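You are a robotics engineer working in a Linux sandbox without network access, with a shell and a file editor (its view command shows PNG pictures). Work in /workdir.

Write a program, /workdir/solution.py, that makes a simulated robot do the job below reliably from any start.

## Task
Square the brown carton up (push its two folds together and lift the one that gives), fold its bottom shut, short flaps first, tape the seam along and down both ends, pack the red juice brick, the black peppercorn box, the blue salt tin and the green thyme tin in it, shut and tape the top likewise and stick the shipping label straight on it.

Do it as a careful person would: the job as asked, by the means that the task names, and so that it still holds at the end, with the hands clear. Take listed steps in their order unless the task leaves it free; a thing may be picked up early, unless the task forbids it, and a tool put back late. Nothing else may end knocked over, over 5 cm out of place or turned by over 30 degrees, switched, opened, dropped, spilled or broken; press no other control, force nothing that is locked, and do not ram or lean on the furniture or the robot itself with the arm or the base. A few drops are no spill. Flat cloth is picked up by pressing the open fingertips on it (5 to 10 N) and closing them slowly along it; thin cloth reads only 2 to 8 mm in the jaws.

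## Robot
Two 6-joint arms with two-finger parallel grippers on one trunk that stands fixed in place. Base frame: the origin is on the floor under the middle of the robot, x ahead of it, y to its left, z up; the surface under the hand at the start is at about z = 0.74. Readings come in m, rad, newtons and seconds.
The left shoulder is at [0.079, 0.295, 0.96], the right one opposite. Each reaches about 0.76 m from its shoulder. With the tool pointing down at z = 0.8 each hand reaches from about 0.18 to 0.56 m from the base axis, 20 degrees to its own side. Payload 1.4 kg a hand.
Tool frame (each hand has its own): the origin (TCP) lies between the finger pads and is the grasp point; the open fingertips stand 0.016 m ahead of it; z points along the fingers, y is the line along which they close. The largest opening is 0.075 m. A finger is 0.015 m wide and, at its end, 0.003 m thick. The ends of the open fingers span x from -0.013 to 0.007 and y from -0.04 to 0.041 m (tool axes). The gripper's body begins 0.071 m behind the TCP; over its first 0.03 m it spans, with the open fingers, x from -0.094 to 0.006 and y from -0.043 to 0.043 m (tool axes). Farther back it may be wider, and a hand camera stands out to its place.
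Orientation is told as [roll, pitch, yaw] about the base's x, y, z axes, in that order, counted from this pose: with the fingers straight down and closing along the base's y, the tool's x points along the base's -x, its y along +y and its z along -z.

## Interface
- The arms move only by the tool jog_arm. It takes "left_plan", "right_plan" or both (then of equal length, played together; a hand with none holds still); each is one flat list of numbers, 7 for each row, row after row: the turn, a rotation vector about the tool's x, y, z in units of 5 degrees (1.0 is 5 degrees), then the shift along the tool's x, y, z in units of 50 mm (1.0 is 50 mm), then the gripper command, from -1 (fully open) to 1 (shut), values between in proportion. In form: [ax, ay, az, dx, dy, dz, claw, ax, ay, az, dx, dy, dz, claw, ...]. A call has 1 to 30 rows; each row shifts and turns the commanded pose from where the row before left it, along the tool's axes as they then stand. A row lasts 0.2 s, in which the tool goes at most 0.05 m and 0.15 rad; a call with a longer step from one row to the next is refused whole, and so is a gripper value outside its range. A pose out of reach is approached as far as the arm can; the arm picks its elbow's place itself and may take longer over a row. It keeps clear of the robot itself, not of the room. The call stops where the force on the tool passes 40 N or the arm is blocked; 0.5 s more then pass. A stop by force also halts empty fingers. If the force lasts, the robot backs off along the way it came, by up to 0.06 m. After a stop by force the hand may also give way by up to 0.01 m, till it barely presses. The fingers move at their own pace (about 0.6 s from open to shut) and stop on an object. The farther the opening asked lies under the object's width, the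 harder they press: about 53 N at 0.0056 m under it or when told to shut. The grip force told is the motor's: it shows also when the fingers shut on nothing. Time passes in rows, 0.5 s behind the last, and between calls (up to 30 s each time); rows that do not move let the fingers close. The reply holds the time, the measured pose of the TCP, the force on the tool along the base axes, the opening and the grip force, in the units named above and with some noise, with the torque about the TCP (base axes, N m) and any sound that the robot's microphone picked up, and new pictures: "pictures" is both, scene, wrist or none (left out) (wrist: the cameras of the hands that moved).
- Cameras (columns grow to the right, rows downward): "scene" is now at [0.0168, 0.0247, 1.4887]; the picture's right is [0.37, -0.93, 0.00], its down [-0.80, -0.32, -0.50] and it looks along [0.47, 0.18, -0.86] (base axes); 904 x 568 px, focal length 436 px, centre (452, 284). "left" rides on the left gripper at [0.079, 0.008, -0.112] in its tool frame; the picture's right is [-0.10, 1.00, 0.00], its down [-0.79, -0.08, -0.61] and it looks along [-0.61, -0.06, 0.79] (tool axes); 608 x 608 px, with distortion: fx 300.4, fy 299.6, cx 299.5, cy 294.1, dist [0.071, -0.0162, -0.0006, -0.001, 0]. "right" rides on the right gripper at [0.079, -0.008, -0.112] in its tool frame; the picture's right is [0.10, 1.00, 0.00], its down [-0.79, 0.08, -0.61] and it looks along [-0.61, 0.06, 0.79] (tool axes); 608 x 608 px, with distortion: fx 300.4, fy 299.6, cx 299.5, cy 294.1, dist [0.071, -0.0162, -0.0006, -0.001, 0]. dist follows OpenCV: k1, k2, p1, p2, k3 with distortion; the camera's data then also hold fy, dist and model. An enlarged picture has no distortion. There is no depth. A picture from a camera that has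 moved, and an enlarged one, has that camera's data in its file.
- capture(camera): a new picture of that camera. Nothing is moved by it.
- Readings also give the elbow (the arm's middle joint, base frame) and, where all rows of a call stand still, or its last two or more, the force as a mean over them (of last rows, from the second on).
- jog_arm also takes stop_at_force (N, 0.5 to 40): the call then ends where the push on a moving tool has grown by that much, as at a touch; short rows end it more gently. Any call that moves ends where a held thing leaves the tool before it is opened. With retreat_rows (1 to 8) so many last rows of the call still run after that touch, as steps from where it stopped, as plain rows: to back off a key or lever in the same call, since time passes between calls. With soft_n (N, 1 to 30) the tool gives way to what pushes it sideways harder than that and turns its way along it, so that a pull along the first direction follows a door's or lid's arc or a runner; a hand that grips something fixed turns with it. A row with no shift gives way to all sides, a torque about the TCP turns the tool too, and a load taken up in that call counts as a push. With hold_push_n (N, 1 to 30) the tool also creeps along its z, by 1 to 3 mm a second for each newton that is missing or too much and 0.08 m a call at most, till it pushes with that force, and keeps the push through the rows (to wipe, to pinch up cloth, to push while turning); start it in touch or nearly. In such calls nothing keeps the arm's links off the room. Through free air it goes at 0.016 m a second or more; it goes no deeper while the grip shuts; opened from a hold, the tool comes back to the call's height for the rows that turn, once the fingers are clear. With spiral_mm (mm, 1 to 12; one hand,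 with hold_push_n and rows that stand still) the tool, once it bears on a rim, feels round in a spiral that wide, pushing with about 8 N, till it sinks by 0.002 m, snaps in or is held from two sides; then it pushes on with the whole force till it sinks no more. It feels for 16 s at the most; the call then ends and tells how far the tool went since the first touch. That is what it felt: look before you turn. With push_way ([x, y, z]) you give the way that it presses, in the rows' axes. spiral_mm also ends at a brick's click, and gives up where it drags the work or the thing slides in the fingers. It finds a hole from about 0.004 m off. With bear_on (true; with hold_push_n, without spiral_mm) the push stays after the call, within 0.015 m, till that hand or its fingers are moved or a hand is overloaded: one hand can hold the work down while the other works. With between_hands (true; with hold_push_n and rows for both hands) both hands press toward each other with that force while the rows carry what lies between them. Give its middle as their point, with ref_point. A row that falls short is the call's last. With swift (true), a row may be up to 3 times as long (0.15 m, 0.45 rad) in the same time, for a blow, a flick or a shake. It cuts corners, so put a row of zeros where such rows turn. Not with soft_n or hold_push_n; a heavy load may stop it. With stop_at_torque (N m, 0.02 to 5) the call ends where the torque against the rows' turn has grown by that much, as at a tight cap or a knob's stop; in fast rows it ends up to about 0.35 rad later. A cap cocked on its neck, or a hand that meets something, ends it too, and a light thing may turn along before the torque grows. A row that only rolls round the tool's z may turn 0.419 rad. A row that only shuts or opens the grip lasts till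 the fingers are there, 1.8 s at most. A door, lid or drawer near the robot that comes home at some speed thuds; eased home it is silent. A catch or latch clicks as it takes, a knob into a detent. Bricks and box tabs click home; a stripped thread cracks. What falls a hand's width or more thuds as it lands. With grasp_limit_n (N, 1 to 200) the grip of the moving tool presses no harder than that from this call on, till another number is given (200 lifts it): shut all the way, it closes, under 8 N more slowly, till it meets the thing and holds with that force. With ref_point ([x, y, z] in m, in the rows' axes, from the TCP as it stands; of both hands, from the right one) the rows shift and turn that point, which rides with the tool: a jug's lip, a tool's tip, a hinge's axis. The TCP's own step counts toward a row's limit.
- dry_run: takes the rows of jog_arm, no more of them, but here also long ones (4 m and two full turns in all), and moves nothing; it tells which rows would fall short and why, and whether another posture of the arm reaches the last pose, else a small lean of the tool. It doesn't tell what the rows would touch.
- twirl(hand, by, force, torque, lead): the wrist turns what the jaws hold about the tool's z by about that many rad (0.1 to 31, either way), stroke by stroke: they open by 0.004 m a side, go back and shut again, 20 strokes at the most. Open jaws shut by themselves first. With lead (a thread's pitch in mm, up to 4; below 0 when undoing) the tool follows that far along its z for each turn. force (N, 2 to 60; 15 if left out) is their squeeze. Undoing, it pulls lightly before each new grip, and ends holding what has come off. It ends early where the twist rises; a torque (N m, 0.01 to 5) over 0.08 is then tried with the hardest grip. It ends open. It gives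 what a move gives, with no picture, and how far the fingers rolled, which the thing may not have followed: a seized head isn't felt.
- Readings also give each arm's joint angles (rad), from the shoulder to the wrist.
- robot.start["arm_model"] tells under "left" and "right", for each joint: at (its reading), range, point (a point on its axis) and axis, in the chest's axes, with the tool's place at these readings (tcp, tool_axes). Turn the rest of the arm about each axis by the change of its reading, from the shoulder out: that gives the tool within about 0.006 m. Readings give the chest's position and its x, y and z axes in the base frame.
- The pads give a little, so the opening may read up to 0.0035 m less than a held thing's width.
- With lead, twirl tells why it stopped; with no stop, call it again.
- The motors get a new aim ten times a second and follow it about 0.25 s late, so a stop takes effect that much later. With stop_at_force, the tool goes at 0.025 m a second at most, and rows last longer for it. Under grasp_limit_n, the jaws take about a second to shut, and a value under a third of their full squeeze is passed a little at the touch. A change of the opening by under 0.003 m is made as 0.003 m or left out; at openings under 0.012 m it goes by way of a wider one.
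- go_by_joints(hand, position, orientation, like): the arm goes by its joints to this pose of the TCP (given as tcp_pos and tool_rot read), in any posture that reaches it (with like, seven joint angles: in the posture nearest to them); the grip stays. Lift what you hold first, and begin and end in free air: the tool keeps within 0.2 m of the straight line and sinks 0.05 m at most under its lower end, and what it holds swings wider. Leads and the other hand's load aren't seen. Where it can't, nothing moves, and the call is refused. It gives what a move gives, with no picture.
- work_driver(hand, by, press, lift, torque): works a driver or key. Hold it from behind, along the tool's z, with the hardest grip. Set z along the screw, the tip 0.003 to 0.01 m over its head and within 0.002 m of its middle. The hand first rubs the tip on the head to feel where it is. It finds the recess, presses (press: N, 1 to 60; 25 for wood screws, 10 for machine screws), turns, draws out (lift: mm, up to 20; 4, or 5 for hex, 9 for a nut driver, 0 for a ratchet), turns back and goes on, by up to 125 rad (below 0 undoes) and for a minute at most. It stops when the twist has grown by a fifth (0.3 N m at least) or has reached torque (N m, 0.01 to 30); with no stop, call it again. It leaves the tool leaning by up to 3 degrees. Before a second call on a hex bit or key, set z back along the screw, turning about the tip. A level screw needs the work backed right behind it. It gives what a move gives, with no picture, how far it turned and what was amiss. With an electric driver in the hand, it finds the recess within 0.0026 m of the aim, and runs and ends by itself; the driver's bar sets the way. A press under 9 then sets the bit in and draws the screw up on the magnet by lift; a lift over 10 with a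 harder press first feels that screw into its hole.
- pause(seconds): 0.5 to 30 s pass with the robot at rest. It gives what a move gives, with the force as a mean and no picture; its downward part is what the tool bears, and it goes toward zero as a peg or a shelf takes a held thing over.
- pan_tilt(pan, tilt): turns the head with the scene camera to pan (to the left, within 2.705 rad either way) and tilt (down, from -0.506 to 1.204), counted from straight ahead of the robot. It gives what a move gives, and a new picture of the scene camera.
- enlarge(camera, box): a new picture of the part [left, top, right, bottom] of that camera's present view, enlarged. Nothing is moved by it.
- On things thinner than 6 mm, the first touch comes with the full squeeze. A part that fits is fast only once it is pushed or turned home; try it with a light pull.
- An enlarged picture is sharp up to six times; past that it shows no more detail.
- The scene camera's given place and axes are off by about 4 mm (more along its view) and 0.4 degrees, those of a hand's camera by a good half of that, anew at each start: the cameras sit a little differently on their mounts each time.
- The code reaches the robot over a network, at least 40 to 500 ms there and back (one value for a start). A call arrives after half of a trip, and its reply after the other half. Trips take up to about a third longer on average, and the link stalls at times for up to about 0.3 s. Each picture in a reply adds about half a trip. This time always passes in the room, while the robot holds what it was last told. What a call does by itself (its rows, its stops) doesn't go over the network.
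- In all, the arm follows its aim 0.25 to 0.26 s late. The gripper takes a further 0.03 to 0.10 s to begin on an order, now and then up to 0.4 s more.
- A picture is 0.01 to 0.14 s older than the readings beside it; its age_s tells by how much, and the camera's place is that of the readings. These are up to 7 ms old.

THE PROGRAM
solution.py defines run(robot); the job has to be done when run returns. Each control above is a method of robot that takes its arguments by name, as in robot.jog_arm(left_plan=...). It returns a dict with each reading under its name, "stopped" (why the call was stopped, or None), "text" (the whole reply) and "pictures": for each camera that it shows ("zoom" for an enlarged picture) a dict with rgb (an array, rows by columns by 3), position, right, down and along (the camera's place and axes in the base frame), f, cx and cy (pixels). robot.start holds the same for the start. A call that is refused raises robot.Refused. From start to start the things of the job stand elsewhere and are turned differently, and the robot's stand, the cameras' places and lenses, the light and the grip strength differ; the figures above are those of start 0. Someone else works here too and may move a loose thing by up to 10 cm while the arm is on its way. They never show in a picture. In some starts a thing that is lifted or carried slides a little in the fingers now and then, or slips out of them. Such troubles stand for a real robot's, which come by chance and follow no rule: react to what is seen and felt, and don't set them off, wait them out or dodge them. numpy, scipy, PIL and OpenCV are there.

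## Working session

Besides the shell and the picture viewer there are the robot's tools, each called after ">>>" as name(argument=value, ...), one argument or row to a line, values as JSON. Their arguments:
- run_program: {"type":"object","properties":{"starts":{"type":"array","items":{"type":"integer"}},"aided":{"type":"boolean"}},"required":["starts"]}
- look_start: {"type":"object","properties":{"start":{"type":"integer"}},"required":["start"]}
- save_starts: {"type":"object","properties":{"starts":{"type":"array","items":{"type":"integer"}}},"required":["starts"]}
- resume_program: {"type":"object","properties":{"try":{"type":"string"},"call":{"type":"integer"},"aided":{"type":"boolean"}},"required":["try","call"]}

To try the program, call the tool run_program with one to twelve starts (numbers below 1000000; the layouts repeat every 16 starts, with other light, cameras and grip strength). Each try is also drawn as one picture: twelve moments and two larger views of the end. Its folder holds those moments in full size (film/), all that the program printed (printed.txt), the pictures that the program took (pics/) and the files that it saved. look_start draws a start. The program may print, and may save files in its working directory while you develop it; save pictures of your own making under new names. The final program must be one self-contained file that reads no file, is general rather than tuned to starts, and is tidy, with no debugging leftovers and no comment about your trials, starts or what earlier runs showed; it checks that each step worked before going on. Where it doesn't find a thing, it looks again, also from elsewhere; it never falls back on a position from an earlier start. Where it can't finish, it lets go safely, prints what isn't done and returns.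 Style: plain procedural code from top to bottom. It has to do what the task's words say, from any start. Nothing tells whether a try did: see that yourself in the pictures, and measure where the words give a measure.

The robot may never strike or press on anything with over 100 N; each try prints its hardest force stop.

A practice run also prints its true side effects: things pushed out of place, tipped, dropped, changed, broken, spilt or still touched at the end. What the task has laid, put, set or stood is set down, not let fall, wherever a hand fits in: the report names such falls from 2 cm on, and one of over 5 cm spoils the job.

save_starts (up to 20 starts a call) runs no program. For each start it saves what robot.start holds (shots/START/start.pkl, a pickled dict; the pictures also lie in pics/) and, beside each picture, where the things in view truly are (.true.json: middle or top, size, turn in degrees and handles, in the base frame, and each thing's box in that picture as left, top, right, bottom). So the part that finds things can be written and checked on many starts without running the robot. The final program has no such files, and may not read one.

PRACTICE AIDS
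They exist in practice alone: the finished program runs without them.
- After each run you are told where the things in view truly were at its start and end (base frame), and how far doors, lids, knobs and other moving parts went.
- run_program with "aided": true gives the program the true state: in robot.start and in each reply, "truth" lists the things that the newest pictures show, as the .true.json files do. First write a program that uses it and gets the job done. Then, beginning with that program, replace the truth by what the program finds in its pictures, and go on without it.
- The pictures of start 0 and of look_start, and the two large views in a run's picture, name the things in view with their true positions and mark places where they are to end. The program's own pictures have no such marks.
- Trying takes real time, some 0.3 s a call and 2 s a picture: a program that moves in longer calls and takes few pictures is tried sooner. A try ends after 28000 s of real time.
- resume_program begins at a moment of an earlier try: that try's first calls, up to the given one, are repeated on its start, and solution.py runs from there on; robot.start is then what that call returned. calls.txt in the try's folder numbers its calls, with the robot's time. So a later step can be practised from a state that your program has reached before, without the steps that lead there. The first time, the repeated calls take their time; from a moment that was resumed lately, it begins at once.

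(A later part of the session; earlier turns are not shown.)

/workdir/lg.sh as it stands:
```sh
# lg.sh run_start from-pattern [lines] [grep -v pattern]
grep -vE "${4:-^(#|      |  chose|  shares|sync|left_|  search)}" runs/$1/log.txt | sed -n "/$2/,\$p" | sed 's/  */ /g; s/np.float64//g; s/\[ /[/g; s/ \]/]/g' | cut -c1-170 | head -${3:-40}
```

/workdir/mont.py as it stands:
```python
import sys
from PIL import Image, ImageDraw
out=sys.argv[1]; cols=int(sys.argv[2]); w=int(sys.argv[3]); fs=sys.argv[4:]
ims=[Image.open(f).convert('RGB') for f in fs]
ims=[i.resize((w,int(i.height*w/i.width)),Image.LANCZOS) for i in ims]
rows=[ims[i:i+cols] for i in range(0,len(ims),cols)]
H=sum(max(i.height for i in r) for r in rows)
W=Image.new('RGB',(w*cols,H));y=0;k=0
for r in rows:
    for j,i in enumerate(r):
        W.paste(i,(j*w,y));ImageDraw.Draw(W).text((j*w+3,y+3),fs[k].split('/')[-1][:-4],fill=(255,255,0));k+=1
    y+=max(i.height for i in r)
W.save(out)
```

```bash
cd /workdir; cat src/e_gun.py src/g_tape.py src/h_pack.py
```

```text
# ---- taking things, and the tape gun; its frame has x from the handle toward the roller, and z up where it lies
ROLLER, WEIGHT = V(0.1415, -0.0505, 0), V(0.02, -0.005, 0)
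GUN_BALLS = np.array([(*(V(0.0345, 0.0075) + 0.027 * level(a * D)[:2]), 0, 0.035) for a in range(0, 360, 60)] + [(*ROLLER[:2], z, 0.013) for z in (-0.018, 0, 0.018)]
                     + [(0.128, -0.028, z, 0.007) for z in (-0.02, 0, 0.02)] + [(0.1, -0.025, -0.022, 0.012)] + [(x, -0.017, 0, 0.018) for x in (-0.14, -0.11, -0.08, -0.05)])
def take(hand, name, grip, width, size, force):
    """Bring the open hand over a thing, make sure with its camera that the thing is there, and grip it where it is so thick."""
    travel(hand, shifted(S['at'][name] @ grip, 0.08 * Z), width)
    if not check(name, [look(hand)], 0.012, 0.35): raise Failed('the %s is not where it was' % name)
    T = S['at'][name] @ grip; servo(hand, shifted(T, 0.04 * Z)); go(hand, T, speed=0.06); servo(hand, T, limit=5)
    if tip(hand)[2] - T[2, 3] > 0.006: raise Failed('the hand does not get down on the %s' % name)
    jaws(hand, 0, grasp_limit_n=force)
    if abs(opening(hand) - size) > 0.007: raise Failed('the %s is not in the hand' % name)
    S['taken'][hand] = name, S['at'].pop(name), T; del S['things'][name]
    return T
def release(hand, width):
    S['load'][hand] = S['held'][hand] = S['taken'][hand] = None; jaws(hand, width, grasp_limit_n=200)
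def put_back(hand):
    """Set what the hand holds down where it was taken; if it has slipped out, it will have to be searched for."""
    name, G, T = S['taken'][hand]; width = opening(hand)
    if width > 0.008: travel(hand, shifted(T, 0.08 * Z), speed=0.15); go(hand, shifted(T, 0.015 * Z)); servo(hand, shifted(T, 0.004 * Z), limit=5); S['load'][hand] = None; go(hand, T, speed=0.05)
    release(hand, min(width + 0.024, 0.075)); set_thing(name, G)
    if width > 0.008: go(hand, shifted(T, 0.08 * Z))
# The hand's poses in the gun's frame; in the first, which is for taping, the camera is on the roller's side.
GRIPS = [tool(lean, 0, camera, x, -0.017, 0) @ offset(0, 0, 0.018) for lean, camera, x in ((15, 0, -0.05), (15, 180, -0.06), (0, 180, -0.068), (28, 180, -0.055))]
def gun_reach(grip, *frames):
    options = ways(lambda: [shifted(grip, z * Z) for z in (0.08, 0)])
    return min(pick('right', G, options, 0.015, width=0.045, touch=['table'], skip=['gun', 'arm'])[1] for G in frames)
def take_gun(grip):
    S['grip'] = grip; T = take('right', 'gun', grip, 0.055, 0.021, 200)
    carry('right', inv(grip), GUN_BALLS); S['load']['right'] = 3.8 * Z, at(inv(grip), WEIGHT)
    go('right', shifted(T, 0.08 * Z))
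    gun('lifted')  # dev
def move_gun(G):
    """Lay the gun into this frame."""
    def carry_gun():
        take_gun(search(lambda grip: [gun_reach(grip, S['at']['gun'], G)], GRIPS, np.arange(4) * 0.02)[0])
        S['taken']['right'] = 'gun', G, G @ S['grip']; put_back('right')
    def there():
        park(); locate('gun')
        return norm((S['at']['gun'] - G)[:3, 3]) < 0.02 and norm((S['at']['gun'] - G)[:3, 0]) < 0.15
    if not np.allclose(G, S['at']['gun']): persist(carry_gun, there)
def gun_spot(ratings, otherwise):
    """The best frame for the gun that leaves the work these ratings; one from which it can't be taken for taping is rated otherwise."""
    now = S['at']['gun']
    def rate(G):
        set_thing('gun', G); yield 1 if G is now else clearance(S['things']['gun'], 'gun') / 0.015
        yield max(gun_reach(GRIPS[0], G), otherwise)
        yield max(gun_reach(grip, now, G) for grip in GRIPS)
        yield max(gun_reach(grip, S['home']['gun'], G) for grip in GRIPS)
        yield from ratings()
    points = spread_over(S['at']['table'] @ offset(0, -0.15, 0.029), V(0.305, 0.28), 0.025)
    spots = [frame(rz(turn * D + heading(p - BASE['right'])), p) @ offset(*-WEIGHT) for p in points if norm(p - BASE['right']) < 0.62 for turn in range(-110, 111, 15)]
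    G, rating = search(rate, [now] + spots, [0] + [0.25 - 0.5 * min(norm(at(T, GUN_BALLS[:, :3]) - V(0.43, -0.05, TABLE)).min(), 0.4) for T in spots]); set_thing('gun', now)
    P('  gun spot', np.round(G[:2, 3], 3), round(heading(G[:3, 0]) / D), round(rating, 2), 'ready', round(gun_reach(GRIPS[0], G), 1))  # dev
    return G
def clear_gun():
    """Lay the gun where it is out of the way while the carton is opened."""
    things = dict(S['things']); del S['things']['gun']; goal, rating, in_the_way = plan_room(opening_rating, *opening_spots())
    for name in in_the_way: del S['things'][name]
    P('  opening', np.round(goal[:2, 3], 3), round(heading(goal[:3, 0]) / D), round(rating, 2), in_the_way)  # dev
    def ratings():
        yield from (r + 1 - rating for r in opening_rating(goal))
        yield sheet_path(sheet(), goal)[1]
    G = gun_spot(ratings, 0.6); S['things'] = things; move_gun(G)
def gun(tag):  # dev
    g=truth().get('red tape gun');G=pose('right')@inv(S['grip']);E=inv(G)
    P('   gun',tag,'off',(np.round(at(E,g['centre'])*1e3),round(g['yaw']-heading(G[:3,0])/D),g['tilt']) if g else None,'F',np.round(felt('right',at(inv(S['grip']),ROLLER)),1),'o',opening('right'))
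# ---- taping
END = LENGTH / 2 + BOARD
def seam(K):
    """The frame on the middle of the upper seam: x along it toward the robot, z up."""
    return frame(rz(heading(-np.sign(K[0, 0]) * K[:3, 0])), K[:3, 3] + (HEIGHT / 2 + BOARD) * Z)
def gun_pose(p, tilt):
    """The hand's pose in the seam's frame, with the gun's roller at this place and its handle tilted forward."""
    R = ry(tilt * D) @ np.column_stack([-Z, -X, Y])
    return frame(R, p - R @ ROLLER) @ (S['grip'] if S['held']['right'] is not None else GRIPS[0])
def roller(H): return at(inv(H) @ pose('right') @ inv(S['grip']), ROLLER)
def press_roller(H, p, tilt, force, hold):
    """Bring the roller to this place with this force, while the left hand holds the carton against it; gives the force still wanting."""
    F = H[:3, :3] @ force; point = at(inv(S['grip']), ROLLER); aims = {'right': bear('right', H @ gun_pose(p, tilt), F, point)}
    if hold is not None: aims['left'] = bear('left', hold, -0.8 * F * V(1, 1, 0) - 16 * Z)
    r = play(aims, 0.05)
    P('  roller', np.round(roller(H), 3), np.round(p, 3), round(tilt), np.round(force, 1), np.round(H[:3, :3].T @ felt('right', point), 1), 'L', np.round(at(inv(H), tip('left')), 3), re.findall('heard.*', r['text'])); show()  # dev
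def wanting(H, error):
    """The force that moves the roller by this much."""
    J = H[:3, :3].T @ jacobian('right', joints('right'), at(inv(S['grip']), ROLLER))[:3]
    return np.linalg.solve(J / STIFF @ J.T, error)
def roll(H, into, step, goal, tilt, hold):
    """Roll along a face of the carton in steps, keeping to the seam's line, till the roller has come as far as goal."""
    start = roller(H); way = unit(step); force = 6 * into + V(0.7, 0, 2) * way; free = 1 - np.abs(into)
    for _ in range(30):
        left = goal - dot(roller(H), way)
        if left < 0.003: return
        p = roller(H) * V(1, 0, 1) + way * min(left, norm(step)); press_roller(H, p, tilt(p), force, hold)
        if dot(roller(H) - start, into) > 0.02: raise Failed('the roller has run off the carton')
        force = 6 * into + free * np.clip(force + V(0.6, 0.4, 0.6) * wanting(H, free * (p - roller(H))), V(-3, -2, -5), V(3, 2, 5))
    raise Failed('the roller is stuck')
def hover(H, p, tilt, hold, near):
    """Bring the roller to this place through the air."""
    force = 0 * Z
    for _ in range(5):
        press_roller(H, p, tilt, force, hold)
        if (np.abs(p - roller(H)) < near).all(): return force
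        force = force + 0.8 * wanting(H, p - roller(H))
    return force
def taping_ways(K, flaps):
    """The right hand's way with the gun, and the left hand's holds on the near end and on the far end of the seam."""
    H = seam(K); carton = panels(K, S['skew'], turned(flaps, upper_end(K), dict.fromkeys(range(4), 90 * D))); held = S['held']['right']; r = END + 0.012
    way = [gun_pose(V(x, 0, z), tilt) for x, z, tilt in ((-r - 0.035, -0.047, 3), (-r, 0.022, 3), (0.06 - r, 0.012, 3), (0, 0.012, 20), (r, 0.012, 52), (r, -0.055, 52), (r, -0.055, 25), (r + 0.03, 0.045, 25))]
    if held is None: carry('right', inv(GRIPS[0]), GUN_BALLS)
    rated = [pick('right', H, ways(lambda: way), 0.012, width=0.022, skip=['carton', 'arm'])]; Q = ik('right', H @ np.array(way))[0]
    for other, rise, places, sides, towards in ((Q[:3], 0.07, (0.07, 0.08, 0.06), [0], [180]), (Q[4:7], 0.035, (-0.04, -0.07, -0.01, 0.02), (0, -0.018, -0.036), range(60, 241, 30))):
        options = ways(lambda x, y, lean, toward, camera: [tool(lean, toward, camera, x, y, z) for z in (rise, 0)], places, sides, (20, 12), towards, (180, 0))
        rated.append(pick('left', H, options, 0.015, width=0.06, touch=['carton'], other=other, carton=carton))
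    S['held']['right'] = held
    return rated
def hold_long_flaps(H, hold):
    """Catch both long flaps with the left hand's open fingers, and press them shut."""
    K = S['K']; end = upper_end(K); first = np.clip(S['flaps'][end, [0, 2]].min(), 35 * D, 70 * D)
    on_both = lambda angle, width, more=0: shifted(hold, ((WIDTH - width) / 2 / np.tan(angle) + more) * Z)
    travel('left', on_both(first, 0.075, 0.035), 0.075); servo('left', on_both(first, 0.075, 0.022))
    for a, width, force in ((first, 0.075, 2), ((first + 70 * D) / 2, 0.064, 6), (72 * D, 0.05, 10), (90 * D, 0.044, 16)):
        push('left', on_both(a, width), -force * Z, widths={'left': width})
        loc(H, round(a / D))  # dev
    if at(inv(H), tip('left'))[2] > 0.008: raise Failed('the long flaps do not shut')
    set_carton(K, S['skew'], turned(S['flaps'], end, dict.fromkeys(range(4), 90 * D)))
def lift_off(hand, T, away=0.05 * Z): push(hand, T, 0 * Z, 0.1); go(hand, shifted(T, away))
def tape():
    """Roll the gun up the far wall, along the seam and down the near wall, and cut the tape."""
    H = seam(S['K']); A = H[:3, :3]; _, ((_, hold), _), ((above, far_hold), _) = best(*taping_ways(S['K'], S['flaps']))
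    hold_long_flaps(H, hold); p = V(-END - 0.012, 0, -0.047); upright = lambda p: 3; S['heard'] = ''
    travel('right', H @ gun_pose(p - 0.035 * X, 3), speed=0.15); servo('right', H @ gun_pose(p - 0.012 * X, 3))
    press_roller(H, p, 3, 6 * X, hold); roll(H, X, 0.008 * Z, -0.014, upright, hold); far = roller(H)[0]; near = far + 2 * END + 0.022
    press_roller(H, roller(H), 3, 0.5 * X + 1.5 * Z, hold); hover(H, V(far, 0, 0.022), 3, hold, V(0.02, 0.02, 0.005))
    force = hover(H, V(far + 0.022, 0, 0.02), 3, hold, V(0.005, 0.006, 0.01)); press_roller(H, V(far + 0.022, 0, 0.011), 3, force * X - 6 * Z, hold)
    if roller(H)[2] < -0.003: raise Failed('the roller has missed the top')
    roll(H, -Z, 0.014 * X, far + 0.06, upright, hold); press_roller(H, roller(H), 3, -8 * Z, None); lift_off('left', hold, A @ V(0.02, 0, 0.06)); park('left')
    roll(H, -Z, 0.014 * X, near - 0.028, lambda p: np.interp(p[0], (-0.04, END - 0.02), (3, 52)), None); top = roller(H)[2]
    hold = far_hold; travel('left', above, 0.05); go('left', hold); push('left', hold, -16 * Z)
    hover(H, V(near, 0, top), 52, hold, V(0.004, 0.01, 0.01)); hover(H, V(near, 0, top - 0.026), 52, hold, V(0.008, 0.005, 0.005))
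    press_roller(H, V(near - 0.004, 0, top - 0.026), 52, -6 * X, hold); roll(H, -X, -0.009 * Z, 0.063 - top, lambda p: 52, hold); p = roller(H)
    P(S['heard'])  # dev
    whole = 'snap' not in S['heard'] and S['heard'].count('rip') >= 8; S['heard'] = ''
    for tilt in (44, 36, 29, 22):
        press_roller(H, p, tilt, -4 * X, hold)
        if 'snap' in S['heard']: break
    S['whole'] = whole; press_roller(H, p + 0.03 * X, tilt, 0 * X, hold); go('right', H @ gun_pose(p + V(0.03, 0, 0.1), tilt)); lift_off('left', hold, (above - hold)[:3, 3])
    if not whole: raise Failed('the tape has not run from end to end')
def tape_seam():
    """Take the gun from its place, tape the upper seam, and put the gun back."""
    end = upper_end(S['K']); S['whole'] = False
    def run_tape():
        best(*taping_ways(S['K'], S['flaps'])); locate('gun')
        if gun_reach(GRIPS[0], S['at']['gun']) < 0.6: move_gun(gun_spot(lambda: [clearance(S['things']['carton']) / 0.1], -2))
        take_gun(GRIPS[0]); tape(); park('left'); put_back('right')
    work(run_tape, lambda: measure(1, long_flaps(end, 8)) and S['whole'] and S['flaps'][end, [0, 2]].min() > 78 * D)
    S['taped'][end] = True; set_carton(S['K'], 90 * D, turned(S['flaps'], end, dict.fromkeys(range(4), 90 * D)))
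# ---- packing
FLOOR = TABLE + 2 * BOARD + 0.001
SLOTS = {'red juice brick': (-0.05, 0.034), 'black peppercorn box': (-0.05, -0.034), 'blue salt tin': (0.035, 0.034), 'green thyme tin': (0.035, -0.034)}
def bending_ways(K, flaps, i, angle):
    boards = panels(K, S['skew'], flaps); F, half = boards.pop(8 + (i + 2) % 4); sense = np.sign(angle)
    steps = [turned(flaps, 1, {i: a}) for a in np.linspace(flaps[1, i], angle * D, 9)]
    def way(*how):
        T = pinch(half[0], *how)
        return [shifted(T, -0.05 * T[:3, 2]), T]
    R, rating = pick('right', F, ways(way, (1, -1), (120, 105, 135), half[0] - V(0.012, 0.027), (1, -1)), 0.012, width=0.03, skip=['arm'], carton=boards); yield R, rating, steps
    pitches = [(p, q) for p in (55, 45) for q in (40, 50)] if sense > 0 else [(p, q) for p in (0, -10, -20, -30) for q in (-20, -30)]
    L, rating = sweep('left', K, i, steps, 0.02 + 0.015 * (sense > 0), 0.058, pitches, ROLLS, (0, -0.02, 0.02), R, V(-0.04, 0, 0.13) if i % 2 else V(0, 0, 0.09), sense); yield L, rating, steps
def bend_flap(i, angle):
    """Hold the carton by the opposite top flap, and bend this one to this angle, from which it springs back."""
    K = S['K']; ((above, hold), _, steps), (L, _, _) = best(*bending_ways(K, S['flaps'], i, angle))
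    pinch_flap('right', above, hold)
    width, force = (0.035, 3) if angle > 0 else (0.02, 5 if i % 2 else 7)
    travel('left', L[0], width); follow(K, {'left': (i, L, width, force)}, steps, hold, np.sign(angle))
    go('left', L[-3], L[-4], L[-5], L[-1]); push('right', hold, 0 * Z); jaws('right', 0.03); go('right', above)
    set_carton(K, S['skew'], turned(steps[-1], 1, {i: min(angle, 0) / 2 * D}))
def bend(i, angle):
    work(lambda: bend_flap(i, angle), lambda: measure(1, some_flaps(1, [i], 10)) and (S['flaps'][1, i] < -25 * D if angle < 0 else S['flaps'][1, i] > -15 * D))
def item_grip(half, lean, turn):
    """The hand's pose in an item's frame: the jaws close along its y, on its upper part."""
    return frame(rz(turn * D), 0 * Z) @ tool(lean, 0, 180, (half[0] - half[1]) * 0.5, 0, half[2] - 0.017)
def item_balls(half): return np.column_stack([np.vstack([CORNERS, CORNERS[::2] * V(1, 0, 1), CORNERS[::2] * V(0, 1, 1)]) * (half - 0.006), np.full(16, 0.006)])
def jaws_for(half): return min(2 * half[1] + 0.022, 0.075)
LEANS = 0, 8, 15, 22, -8, 32
def taking_way(name, G, lean):
    """The best way down onto this item in this frame, with the fingers leaning so far."""
    half = S['things'][name][0][1]; turns = range(0, 360, 20) if abs(half[0] - half[1]) < 0.001 else (0, 180)
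    return pick('left', G, ways(lambda t: [shifted(item_grip(half, lean, t), z * Z) for z in (0.08, 0)], turns), 0.008, width=jaws_for(half), skip=[name])
def take_item(name, lean):
    G, half = S['things'][name][0]; (_, grip), _ = best(taking_way(name, G, lean))[0]
    take('left', name, inv(G) @ grip, jaws_for(half), 2 * half[1], 10); carry('left', inv(item_grip(half, lean, 0)), item_balls(half)); S['load']['left'] = Z, 0 * Z
    go('left', shifted(pose('left'), 0.08 * Z))
# About where the carton will stand open for packing.
PACKING = place(0.44, -0.03, 160 * D) @ offset(0, 0, HEIGHT / 2 + BOARD)
def handy(name, G):
    """How well an item in this frame can be taken while the carton stands open for packing."""
    things = S['things']; S['things'] = dict(things, carton=panels(PACKING, 90 * D, V((90, 90, 90, 90), (-45, -52, 0, 0)) * D))
    rating = min(box_gap(b, G[:3, 3]) for b in S['things']['carton']) / 0.08, max(taking_way(name, G, lean)[1] for lean in LEANS); S['things'] = things
    return min(rating)
def clear_items():
    """Move the items that the carton would be in the way of later on."""
    for name in ITEMS:
        if handy(name, S['things'][name][0][0]) < 0.5: move_item(name, PACKING)
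def move_item(name, work):
    """Set an item down on a free spot, far from the place of the work."""
    def carry_item():
        locate(name); G, half = S['things'][name][0]; lean = search(lambda a: [taking_way(name, G, a)[1]], LEANS, np.arange(6) * 0.02)[0]
        def rate(T):
            yield min(inside(T[:3, 3]) - 0.04, clearance([(shifted(T, half[2] * Z), half), (T, half)], name) - 0.015) / 0.02
            yield taking_way(name, T, lean)[1]
            yield handy(name, T)
        spots = [frame(rz(heading(p - BASE['left']) + turn), p) for turn in (0, 0.6, -0.6)[:1 + 2 * int(half[0] > half[1])] for p in spread_over(S['at']['table'] @ offset(0, 0, half[2]), TOP[1], 0.025) if 0.22 < norm((p - BASE['left'])[:2]) < 0.52 and p[0] > 0.2]
        goal = search(rate, spots, [0.5 - min(norm((T - work)[:2, 3]), 0.5) for T in spots])[0]; (_, down), _ = best(taking_way(name, goal, lean))[0]
        P('  item', name, np.round(G[:2, 3], 3), np.round(goal[:2, 3], 3), lean)  # dev
        take_item(name, lean); S['taken']['left'] = name, down @ inv(S['taken']['left'][2]) @ S['taken']['left'][1], down; put_back('left')
    def seen():
        park(); locate(name)
        return True
    persist(carry_item, seen, strict=True)
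def plan_room(rate, choices, prices):
    """The best choice, its rating, and the items that have to be moved for it, if that helps much."""
    choice, rating = search(rate, choices, prices); items = {name: S['things'].pop(name) for name in ITEMS if name in S['things'] and rating < 0.75}; in_the_way = []
    other, better = search(rate, choices, prices) if items else (choice, rating)
    if better > rating + 0.25:
        choice, rating = other, better
        for name in items:
            S['things'][name] = items[name]
            if search(rate, [choice], [0])[1] < rating - 0.15: in_the_way.append(name); del S['things'][name]
    S['things'].update(items)
    return choice, rating, in_the_way
def make_room(rate, choices, prices):
    """The best of these frames for the carton and its rating, with the items moved out of its way."""
    choice, rating, in_the_way = plan_room(rate, choices, prices)
    for name in in_the_way: move_item(name, choice)
    return choice, rating
def packing_ways(name, lean):
    """The best way to take this item with the fingers leaning so far, and to set it into the carton."""
    G, half = S['things'][name][0]; K = S['K']; grip = item_grip(half, lean, 0)
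    yield taking_way(name, G, lean)
    def way(tilt, pitch, turn, du):
        T = frame(rx(tilt * D) @ ry(pitch * D) @ rz(turn * D), V(*SLOTS[name], FLOOR - TABLE + half[2] + 0.015) + du * X) @ grip; entry = tool(15, 0, 180, -0.06, 0, 0.215)
        over = shifted(T, V(0, -T[1, 2] * 0.03, 0.04))
        return [entry, tool(15, 0, 180, -0.02, 0, 0.16), between(tool(15, 0, 180, -0.02, 0, 0.16), over, 0.6), over, T]
    options = ways(way, np.sign(SLOTS[name][1]) * V(12, 17, 22), (0, 6, -6, 12), (0, 10, -10), (0, 0.006, -0.006)); carry('left', inv(grip), item_balls(half))
    rated = pick('left', place(*K[:2, 3], heading(np.sign(K[0, 0]) * K[:3, 0])), options, 0.01, width=2 * half[1] + 0.008, skip=[name]); carry('left', None, None)
    yield rated
def put_in(name):
    """Take an item gently with the left hand, and set it down in its corner of the carton."""
    def plan(): return search(lambda a: (r for _, r in packing_ways(name, a)), LEANS, np.arange(6) * 0.02)
    def lower():
        go('left', way[1]); servo('left', way[1], 1); go('left', *way[2:4], speed=0.08); servo('left', way[3], limit=6)
        go('left', way[4], speed=0.05); push('left', shifted(way[4], -0.012 * Z), -3 * Z); T = pose('left') @ inv(item_grip(half, lean, 0))
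        loc(np.eye(4), name)  # dev
        if T[2, 3] > FLOOR + half[2] + 0.022 or opening('left') < half[1]: raise Failed('the %s does not get to the bottom' % name)
        release('left', 2 * half[1] + 0.01); S['packed'].append(name)
        S['things'].setdefault('packed', []).append(box(frame(rz(heading(T[:3, 0])), V(*T[:2, 3], FLOOR + half[2])), *2 * half))
        P('   item', TR[name], np.round(T[:3, 3], 3))  # dev
    locate(name); lean, rating = plan()
    if rating < 0.5 and rating < max(list(packing_ways(name, a))[1][1] for a in LEANS) - 0.25: move_item(name, S['K']); lean, rating = plan()
    _, (way, _) = best(*packing_ways(name, lean)); half = S['things'][name][0][1]
    take_item(name, lean); travel('left', way[0], speed=0.15); trouble = attempt(lower)
    go('left', *[T for T in way[:0:-1] if T[2, 3] > tip('left')[2] - 0.015], way[0])
    if trouble: raise Failed(trouble)
def pack():
    """Spread the top flaps that are in the way, put the items in, and raise the near flap again."""
    near = ends(S['K'])[0]; S['packed'] = []
    bend(sides(S['K'], (0, 2))[0], -85); bend(near, -110)
    mark('spread')  # dev
    for name in SLOTS: persist(lambda: put_in(name), lambda: measure() and name in S['packed'])
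    del S['things']['packed']
    mark('filled')  # dev
    bend(near, 55)
```

```bash
cd /workdir; grep -n -B8 -A6 'blocked' runs/099_start29/log.txt | cut -c1-330 | head -70; grep -h -A1 'blocked' runs/09[5-9]_start*/log.txt | grep '!!' | cut -c1-300 | head -20
```

```text
1196-#676 t=1150.6 l p=[0.3563 0.0038 0.9138] F=[-2.4  2.7  3.4] o=0.0299
1197-   T held ([0.465, 0.029, 0.795], -22.0, 90) fbf:90 ftf:-46 lbf:90 ltf:93 lw:90 rbf:90 rtf:92 rw:90
1198-       l [ 0.091 -0.014  0.119] [ 3.3 -1.6  3.4] r [-0.004  0.037  0.049] [ 0.3 -1.  -4.5]
1199-#677 t=1155.3 l p=[0.4008 0.1273 0.9163] F=[ 1.9 -1.8 -0.2] o=0.0400
1200-#678 t=1156.8 l p=[0.3997 0.0979 0.8842] F=[ 6.  -5.7 -2.1] o=0.0400
1201-#679 t=1157.7 l p=[0.404  0.0979 0.8847] F=[ 5.6 -5.5 -2.1] o=0.0400
1202-#680 t=1158.6 l p=[0.4039 0.0974 0.8846] F=[ 5.2 -5.1 -2. ] o=0.0400
1203-#681 t=1159.7 l p=[0.4037 0.0959 0.8861] F=[ 4.9 -4.5 -2. ] o=0.0026
1204:#682 t=1162.1 l p=[0.399  0.0865 0.8951] F=[  4.8  -3.2 -10.9] o=0.0026 stopped in row 6 (left hand): the arm was blocked; the commanded pose is now the measured one
1205:!! stopped in row 6 (left hand): the arm was blocked; the commanded pose is now the measured one (array([-0.33,  0.28,  2.75, -1.2 , -0.27, -0.81]), array([-0.46,  0.14,  2.76, -0.77, -0.06, -0.55]), array([-0.46,  0.1 ,  2.74, -0.95, -0.08, -0.6 ]), [0.459, 0.098, 0.0, 2.744, -0.953, 1.491, 0.599])
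1206-   ft [1.4, -0.6, -0.1] [-1.1, -0.3, 2.1]
1207:TROUBLE stopped in row 6 (left hand): the arm was blocked; the commanded pose is now the measured one
1208-sync left [-0.1  0.1  0. ] 1163.0 t: 1163.0
1209-left_tcp_pos: [0.393, 0.0931, 0.8978]
1210-left_tool_rot: [-1.061, -0.881, 0.621]
1211-left_ft_force: [0.1, -0.3, -1.7]
1212-left_moment: [-0.11, -0.11, -0
1213-sync right [ 0.1  0.2 -0.2] 1163.9 t: 1163.9
--
1267-#706 t=1197.7 l p=[0.3599 0.0122 0.9184] F=[-3.3  2.9  3.1] o=0.0296
1268-   T held ([0.464, 0.03, 0.795], -21.0, 90) fbf:90 ftf:-37 lbf:90 ltf:96 lw:90 rbf:90 rtf:97 rw:90
1269-       l [ 0.09  -0.023  0.124] [ 4.1 -1.5  3.1] r [-0.002  0.041  0.044] [ 0.3 -0.5 -2.8]
1270-#707 t=1200.8 l p=[0.3992 0.1163 0.9247] F=[-4.8  3.6  2.1] o=0.0397
1271-#708 t=1202.3 l p=[0.4002 0.0935 0.8891] F=[ 4.1 -3.1 -1.7] o=0.0397
1272-#709 t=1203.3 l p=[0.4026 0.0909 0.8917] F=[ 3.2 -2.6 -1.4] o=0.0397
1273-#710 t=1204.2 l p=[0.4028 0.0907 0.892 ] F=[ 3.1 -2.5 -1.5] o=0.0397
1274-#711 t=1205.3 l p=[0.4025 0.0897 0.8927] F=[ 3.1 -2.2 -1.6] o=0.0026
1275:#712 t=1207.7 l p=[0.3993 0.0804 0.8993] F=[ 0.4  1.4 -8.3] o=0.0026 stopped in row 6 (left hand): the arm was blocked; the commanded pose is now the measured one
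1276:!! stopped in row 6 (left hand): the arm was blocked; the commanded pose is now the measured one (array([-0.42,  0.16,  2.75, -1.04, -0.13, -0.67]), array([-0.54,  0.08,  2.74, -0.67,  0.06, -0.46]), array([-0.53,  0.06,  2.71, -0.87,  0.03, -0.51]), [0.531, 0.058, 0.0, 2.716, -0.873, 1.606, 0.506])
1277-   ft [0.0, 0.7, 0.2] [-0.2, 1.1, 0.8]
1278:TROUBLE stopped in row 6 (left hand): the arm was blocked; the commanded pose is now the measured one
1279-sync left [-0.1  0.   0.1] 1208.6 t: 1208.6
1280-left_tcp_pos: [0.3929, 0.0866, 0.9023]
1281-left_tool_rot: [-0.946, -0.984, 0.535]
1282-left_ft_force: [0.6, -0.4, -0.3]
1283-left_moment: [-0.19, -0.31, 0
1284-sync right [ 0.   0.  -0.1] 1209.5 t: 1209.5
!! stopped in row 8 (right hand): the arm was blocked; the commanded pose is now the measured one (array([ 0.12,  0.43,  2.75, -0.87,  0.39, -1.52]), array([ 0.12,  0.33,  2.48,  0.02,  0.37, -1.47]), array([ 0.12,  0.31,  2.46, -0.2 ,  0.4 , -1.54]), [0.126, 0.305, 0.0, 2.463, -0.201, 1.176, -1.541
!! stopped in row 4 (left hand): the arm was blocked; the commanded pose is now the measured one (array([-0.54, -0.21,  2.59, -0.18,  0.02, -0.33]), array([-0.69, -0.2 ,  2.53, -0.12,  0.23, -0.17]), array([-0.68, -0.23,  2.51, -0.31,  0.21, -0.19]), [0.681, -0.232, 0.0, 2.506, -0.307, 1.778, 0.192]
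!! stopped in row 6 (left hand): the arm was blocked; the commanded pose is now the measured one (array([-0.04, -0.27,  2.74, -0.52, -0.62, -0.58]), array([-0.17, -0.38,  2.73, -0.11, -0.39, -0.32]), array([-0.16, -0.41,  2.7 , -0.34, -0.45, -0.39]), [0.155, -0.408, 0.0, 2.698, -0.337, 1.119, 0.393]
!! stopped in row 5 (left hand): the arm was blocked; the commanded pose is now the measured one (array([-0.41, -0.47,  2.68,  0.02, -0.09, -0.12]), array([-0.61, -0.47,  2.66,  0.05,  0.16,  0.04]), array([-0.6 , -0.5 ,  2.63, -0.15,  0.12,  0.01]), [0.602, -0.501, 0.0, 2.628, -0.15, 1.696, -0.009]
!! stopped in row 5 (left hand): the arm was blocked; the commanded pose is now the measured one (array([-0.23, -0.3 ,  2.7 , -0.19, -0.35, -0.36]), array([-0.41, -0.37,  2.66, -0.07, -0.12, -0.18]), array([-0.39, -0.4 ,  2.62, -0.27, -0.16, -0.24]), [0.396, -0.401, 0.0, 2.623, -0.271, 1.415, 0.241]
!! stopped in row 6 (left hand): the arm was blocked; the commanded pose is now the measured one (array([-0.19, -0.25,  2.68, -0.48, -0.47, -0.5 ]), array([-0.33, -0.32,  2.67, -0.13, -0.25, -0.27]), array([-0.32, -0.34,  2.63, -0.34, -0.3 , -0.31]), [0.318, -0.344, 0.0, 2.635, -0.339, 1.265, 0.307]
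!! stopped in row 6 (left hand): the arm was blocked; the commanded pose is now the measured one (array([-0.3 ,  0.1 ,  2.78, -0.96, -0.24, -0.57]), array([-0.44,  0.01,  2.78, -0.59, -0.03, -0.34]), array([-0.44, -0.02,  2.76, -0.79, -0.05, -0.39]), [0.436, -0.016, 0.0, 2.754, -0.792, 1.52, 0.394])
!! stopped in row 6 (left hand): the arm was blocked; the commanded pose is now the measured one (array([-0.33,  0.28,  2.75, -1.2 , -0.27, -0.81]), array([-0.46,  0.14,  2.76, -0.77, -0.06, -0.55]), array([-0.46,  0.1 ,  2.74, -0.95, -0.08, -0.6 ]), [0.459, 0.098, 0.0, 2.744, -0.953, 1.491, 0.599])
!! stopped in row 6 (left hand): the arm was blocked; the commanded pose is now the measured one (array([-0.42,  0.16,  2.75, -1.04, -0.13, -0.67]), array([-0.54,  0.08,  2.74, -0.67,  0.06, -0.46]), array([-0.53,  0.06,  2.71, -0.87,  0.03, -0.51]), [0.531, 0.058, 0.0, 2.716, -0.873, 1.606, 0.506])
```

```bash
cd /workdir; cat dg.sh; awk '/MARK filled/{f=1} f' runs/099_start16/log.txt | cut -c1-220 | head -70
```

```text
# dg.sh run_start from [width] [to]: compact digest with choices
sh lg.sh $1 "$2" 1500 '^(#|      |  shares|sync|left_|  search|   ft|  roller)' | grep -v "^ chose.* 0.0\(1[0-9]*\|2\|08\|05\|04\) {}" | sed "/${4:-^ZZZ}/q" | sed 's/^ T \([^ ]*\) (\[\([^]]*\)\], \([-0-9]*\).0, \([0-9]*\)) */\1 \2 \3,\4 /; s/^ T \([^ ]*\) None */\1 /; s/ [rl]w:[0-9]*//g; s/== measured/M/; s/front wall err.* K/K/; s/long axis //; s/; the commanded.*//; s/bf:/:/g; s/tf:/^/g; s/, /,/g; s/(\([-0-9.]*\))/\1/g; s/\([ ,[(-]\)0\./\1./g; s/.reach.: (\([-.0-9]*,[0-9]*\),[^)]*)/reach \1/' | grep -v "^turn\|^ T \|^(\|^${SKIP:-ZZZ}\|^ chose.* -1\.0\| item {" | tr '\n' '|' | tr -d "'" | cut -c1-${3:-2000}; echo
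MARK filled 727
STEP placed_step 727 1258
  chose right [1, 120, np.float64(0.06), 1] 0.012 {}
  chose left [(55, 40), 0, 0.02, 90] 0.008 {}
#728 t=1261.9 r p=[ 0.5127 -0.1171  0.937 ] F=[ 0.5  1.  -1.5] o=0.0396
#729 t=1263.6 r p=[ 0.5284 -0.089   0.8995] F=[ 1.1  0.7 -2.5] o=0.0396
#730 t=1264.5 r p=[ 0.5285 -0.0895  0.8907] F=[ 0.8  0.3 -2.3] o=0.0396
#731 t=1265.4 r p=[ 0.5271 -0.092   0.8853] F=[ 0.3  0.1 -0.9] o=0.0396
#732 t=1266.5 r p=[ 0.5272 -0.0919  0.8854] F=[ 0.3  0.1 -1. ] o=0.0025
#733 t=1270.3 l p=[0.2679 0.0296 0.8987] F=[ 6.4 -1.6 -3.2] o=0.0350
#734 t=1271.6 l p=[0.2984 0.025  0.8853] F=[ 5.7 -2.1 -2.8] o=0.0350 | r p=[ 0.5262 -0.091   0.8846] F=[-1.  -0.  -5.4] o=0.0025
   T fold ([0.4, -0.125, 0.795], 159.0, 90) btf:-45 lbf:90 ltf:3 lw:92 rbf:90 rtf:-55 rw:92
       l [-0.153  0.022  0.091] [ 6.1  0.1 -2.8] r [ 0.102 -0.001  0.09 ] [-0.9 -0.4 -5.4]
#735 t=1272.9 l p=[0.3156 0.0156 0.9057] F=[ 1.  -0.5 -0.1] o=0.0350 | r p=[ 0.5252 -0.0904  0.8845] F=[-2.5  0.4 -5.4] o=0.0025
   T fold ([0.4, -0.125, 0.795], 159.0, 90) btf:-45 lbf:90 ltf:3 lw:92 rbf:90 rtf:-37 rw:92
       l [-0.133  0.02   0.111] [ 1.1 -0.1 -0.1] r [ 0.1   -0.001  0.09 ] [-2.5 -0.5 -5.4]
#736 t=1274.0 l p=[0.3256 0.0114 0.9131] F=[ 1.6 -0.5 -0.3] o=0.0352 | r p=[ 0.524  -0.0907  0.8838] F=[-2.7  0.6 -5.4] o=0.0025
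   T fold ([0.4, -0.125, 0.795], 159.0, 90) btf:-45 lbf:90 ltf:3 lw:92 rbf:90 rtf:-25 rw:92
       l [-0.123  0.02   0.118] [ 1.7  0.2 -0.3] r [ 0.099 -0.002  0.089] [-2.8 -0.4 -5.4]
#737 t=1275.3 l p=[0.337  0.0068 0.9186] F=[ 3.5 -1.1 -1.2] o=0.0352 | r p=[ 0.5241 -0.0906  0.884 ] F=[-3.   0.8 -5.4] o=0.0025
   T fold ([0.4, -0.125, 0.795], 159.0, 90) btf:-45 fbf:90 lbf:90 ltf:3 lw:92 rtf:-13 rw:92
       l [-0.11   0.02   0.124] [ 3.6  0.3 -1.2] r [ 0.099 -0.002  0.089] [-3.1 -0.4 -5.4]
#738 t=1276.4 l p=[0.3502 0.0013 0.9206] F=[ 2.9 -0.8 -1.8] o=0.0352 | r p=[ 0.524  -0.0904  0.884 ] F=[-3.   0.8 -5.4] o=0.0025
   T fold ([0.4, -0.125, 0.795], 159.0, 90) btf:-45 fbf:90 lbf:90 ltf:3 lw:92 rw:92
       l [-0.096  0.02   0.126] [ 3.   0.4 -1.8] r [ 0.099 -0.001  0.089] [-3.1 -0.4 -5.4]
#739 t=1277.5 l p=[ 0.3633 -0.004   0.9177] F=[ 2.7 -0.8 -2. ] o=0.0352 | r p=[ 0.5239 -0.0905  0.8838] F=[-3.   0.7 -5.4] o=0.0025
   T fold ([0.4, -0.125, 0.795], 159.0, 90) btf:-45 lbf:90 ltf:3 lw:92 rbf:90 rtf:11 rw:92
       l [-0.082  0.019  0.123] [ 2.8  0.2 -2. ] r [ 0.099 -0.002  0.089] [-3.1 -0.4 -5.4]
#740 t=1278.6 l p=[ 0.3745 -0.0084  0.9097] F=[ 2.5 -0.8 -2.2] o=0.0350 | r p=[ 0.5237 -0.0907  0.8837] F=[-2.6  0.7 -5.4] o=0.0025
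   T fold ([0.4, -0.125, 0.795], 159.0, 90) btf:-45 lbf:90 ltf:3 lw:92 rbf:90 rtf:23 rw:92
       l [-0.07   0.02   0.115] [ 2.6  0.1 -2.2] r [ 0.099 -0.002  0.089] [-2.7 -0.3 -5.4]
#741 t=1279.8 l p=[ 0.3855 -0.0134  0.9028] F=[ 2.4 -0.5 -2.9] o=0.0350 | r p=[ 0.5251 -0.0903  0.8842] F=[-2.4  0.5 -5.3] o=0.0025
   T fold ([0.4, -0.125, 0.795], 159.0, 90) btf:-45 lbf:90 ltf:3 lw:92 rbf:90 rtf:36 rw:92
       l [-0.058  0.019  0.108] [ 2.5  0.4 -2.9] r [ 0.1   -0.001  0.089] [-2.4 -0.5 -5.3]
#742 t=1280.9 l p=[ 0.3943 -0.0169  0.8935] F=[ 2.2 -0.5 -4.2] o=0.0350 | r p=[ 0.5253 -0.0904  0.8843] F=[-1.9  0.3 -5.4] o=0.0025
   T fold ([0.4, -0.125, 0.795], 159.0, 90) btf:-45 lbf:90 ltf:3 lw:92 rbf:90 rtf:48 rw:92
       l [-0.048  0.019  0.099] [ 2.3  0.3 -4.2] r [ 0.101 -0.001  0.09 ] [-1.9 -0.4 -5.4]
#743 t=1283.4 l p=[ 0.3582 -0.001   1.0146] F=[-1.5 -0.   0.9] o=0.0350
#744 t=1284.9 r p=[ 0.5268 -0.0909  0.8864] F=[-0.3 -0.1  1.1] o=0.0025
#745 t=1286.0 r p=[ 0.5267 -0.0907  0.8863] F=[-0.3 -0.1  1.1] o=0.0297
#746 t=1287.3 r p=[ 0.5141 -0.1108  0.9241] F=[-0.7 -0.4  2.9] o=0.0297
#747 t=1291.2 l p=[0.2842 0.3359 1.1973] F=[-0.9 -1.1  0.5] o=0.0350
#748 t=1294.3 r p=[ 0.3153 -0.3737  1.1375] F=[ 0.9 -0.3 -1.3] o=0.0297
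  shares [0.76 0.79]
  == measured 0.79 front wall err [ 6. -1. -0.] K [ 0.433 -0.054  0.795] long axis -20.9 skew 90.0 [[90, 90, 90, 90], [9, 3, -44, -52]]
   T  ([0.4, -0.125, 0.795], 159.0, 90) rtf:6
STEP placed_step 750 1294
  chose right [1, 120, np.float64(0.06), 1] 0.012 {}
  chose left [(55, 40), 0, 0.02, 90] 0.008 {}
#751 t=1298.7 r p=[ 0.5135 -0.1159  0.9355] F=[ 0.2  0.8 -0.9] o=0.0396
#752 t=1300.4 r p=[ 0.5304 -0.0896  0.8995] F=[ 1.   0.8 -2.5] o=0.0396
#753 t=1301.3 r p=[ 0.5302 -0.0906  0.8894] F=[ 0.8  0.6 -2. ] o=0.0396
#754 t=1302.2 r p=[ 0.5302 -0.0907  0.889 ] F=[ 0.6  0.4 -1.6] o=0.0396
#755 t=1303.5 r p=[ 0.5296 -0.0902  0.8892] F=[ 0.8  0.4 -1.7] o=0.0025
#756 t=1307.5 l p=[0.273  0.0271 0.9002] F=[ 1.  -0.  -0.3] o=0.0350
#757 t=1308.8 l p=[0.299  0.021  0.8885] F=[ 6.  -2.  -3.1] o=0.0350 | r p=[ 0.5284 -0.0895  0.8875] F=[-0.7 -0.1 -6.1] o=0.0025
   T fold ([0.403, -0.129, 0.795], 161.0, 90) btf:-45 lbf:90 ltf:3 lw:92 rbf:90 rtf:6 rw:92
       l [-0.152  0.022  0.094] [ 6.3  0.2 -3.1] r [0.102 0.001 0.093] [-0.6 -0.4 -6.1]
#758 t=1310.2 l p=[0.3203 0.0079 0.9111] F=[-0.3 -0.2 -0.3] o=0.0350 | r p=[ 0.5269 -0.089   0.8874] F=[-2.1  0.4 -6.2] o=0.0025
   T fold ([0.403, -0.129, 0.795], 161.0, 90) btf:-45 lbf:90 ltf:3 lw:92 rbf:90 rtf:6 rw:92
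       l [-0.128  0.018  0.116] [-0.2 -0.3 -0.3] r [0.1   0.001 0.093] [-2.1 -0.3 -6.2]
#759 t=1311.3 l p=[0.3321 0.0033 0.9209] F=[ 0.6 -0.4 -1.1] o=0.0350 | r p=[ 0.5271 -0.0888  0.8876] F=[-2.5  0.5 -6.2] o=0.0025
   T fold ([0.403, -0.129, 0.795], 161.0, 90) btf:-45 fbf:90 lbf:90 ltf:4 lw:92 rtf:6 rw:92
       l [-0.115  0.018  0.126] [ 0.7 -0.2 -1.1] r [0.1   0.001 0.093] [-2.5 -0.4 -6.2]
#760 t=1312.2 l p=[ 0.344  -0.0008  0.9285] F=[ 2.4 -0.5 -2.4] o=0.0350 | r p=[ 0.527  -0.0889  0.8877] F=[-2.7  0.6 -6.2] o=0.0025
   T fold ([0.403, -0.129, 0.795], 161.0, 90) btf:-45 fbf:90 lbf:90 ltf:4 lw:92 rtf:6 rw:92
       l [-0.102  0.018  0.134] [ 2.4  0.4 -2.4] r [0.1   0.001 0.093] [-2.7 -0.4 -6.2]
#761 t=1313.1 l p=[ 0.3559 -0.0047  0.9254] F=[ 2.  -0.5 -2. ] o=0.0350 | r p=[ 0.5266 -0.0889  0.8876] F=[-2.6  0.7 -6.3] o=0.0025
   T fold ([0.403, -0.129, 0.795], 161.0, 90) btf:-45 fbf:90 lbf:90 ltf:4 lw:92 rtf:6 rw:92
       l [-0.09   0.019  0.131] [ 2.   0.2 -2. ] r [0.1   0.001 0.093] [-2.7 -0.3 -6.3]
```

```bash
cd /workdir; ls runs/099_start16/ | grep fit_7; python mont.py v/a.jpg 2 600 runs/099_start16/fit_749.jpg runs/099_start16/fit_7[01]*.jpg 2>&1 | tail -1; grep -n 'measured' runs/099_start16/log.txt | tail -12 | cut -c1-200
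```

```text
fit_703.jpg
fit_705_green.jpg
fit_707_green.jpg
fit_726.jpg
fit_749.jpg
fit_772.jpg
fit_795.jpg
1013:  == measured 0.71 front wall err [ 1.  3. -1.] K [0.396 0.004 0.848] long axis -116.2 skew 90.0 [[90, 90, 90, 90], [1, -1, 2, 0]]
1043:  == measured 0.73 front wall err [ 1.  2. -0.] K [ 0.428 -0.051  0.795] long axis -23.1 skew 90.0 [[90, 90, 90, 90], [1, -1, 1, 0]]
1090:  == measured 0.77 front wall err [ 4. -0. -0.] K [ 0.431 -0.05   0.795] long axis -23.2 skew 90.0 [[90, 90, 90, 90], [2, 1, -44, 0]]
1135:  == measured 0.86 front wall err [ 4.  0. -0.] K [ 0.432 -0.053  0.795] long axis -21.8 skew 90.0 [[90, 90, 90, 90], [5, 3, -44, -56]]
1168:  == measured 0.85 front wall err [ 5.  0. -0.] K [ 0.432 -0.053  0.795] long axis -21.7 skew 90.0 [[90, 90, 90, 90], [5, 3, -44, -56]]
1238:  == measured 0.86 front wall err [ 5.  0. -0.] K [ 0.432 -0.053  0.795] long axis -21.7 skew 90.0 [[90, 90, 90, 90], [6, 3, -44, -56]]
1270:  == measured 0.87 front wall err [ 5.  0. -0.] K [ 0.432 -0.052  0.795] long axis -21.7 skew 90.0 [[90, 90, 90, 90], [6, 3, -44, -56]]
1302:  == measured 0.86 front wall err [ 5.  0. -0.] K [ 0.432 -0.052  0.795] long axis -21.7 skew 90.0 [[90, 90, 90, 90], [7, 3, -44, -56]]
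1348:  == measured 0.79 front wall err [ 6. -1. -0.] K [ 0.433 -0.054  0.795] long axis -20.9 skew 90.0 [[90, 90, 90, 90], [9, 3, -44, -52]]
1393:  == measured 0.81 front wall err [ 5. -1. -0.] K [ 0.434 -0.057  0.795] long axis -19.3 skew 90.0 [[90, 90, 90, 90], [10, 4, -44, -53]]
1438:  == measured 0.79 front wall err [ 5.  0. -0.] K [ 0.434 -0.059  0.795] long axis -18.4 skew 90.0 [[90, 90, 90, 90], [11, 4, -44, -53]]
1483:  == measured 0.78 front wall err [ 5.  0. -0.] K [ 0.434 -0.061  0.795] long axis -17.4 skew 90.0 [[90, 90, 90, 90], [12, 4, -44, -53]]
```

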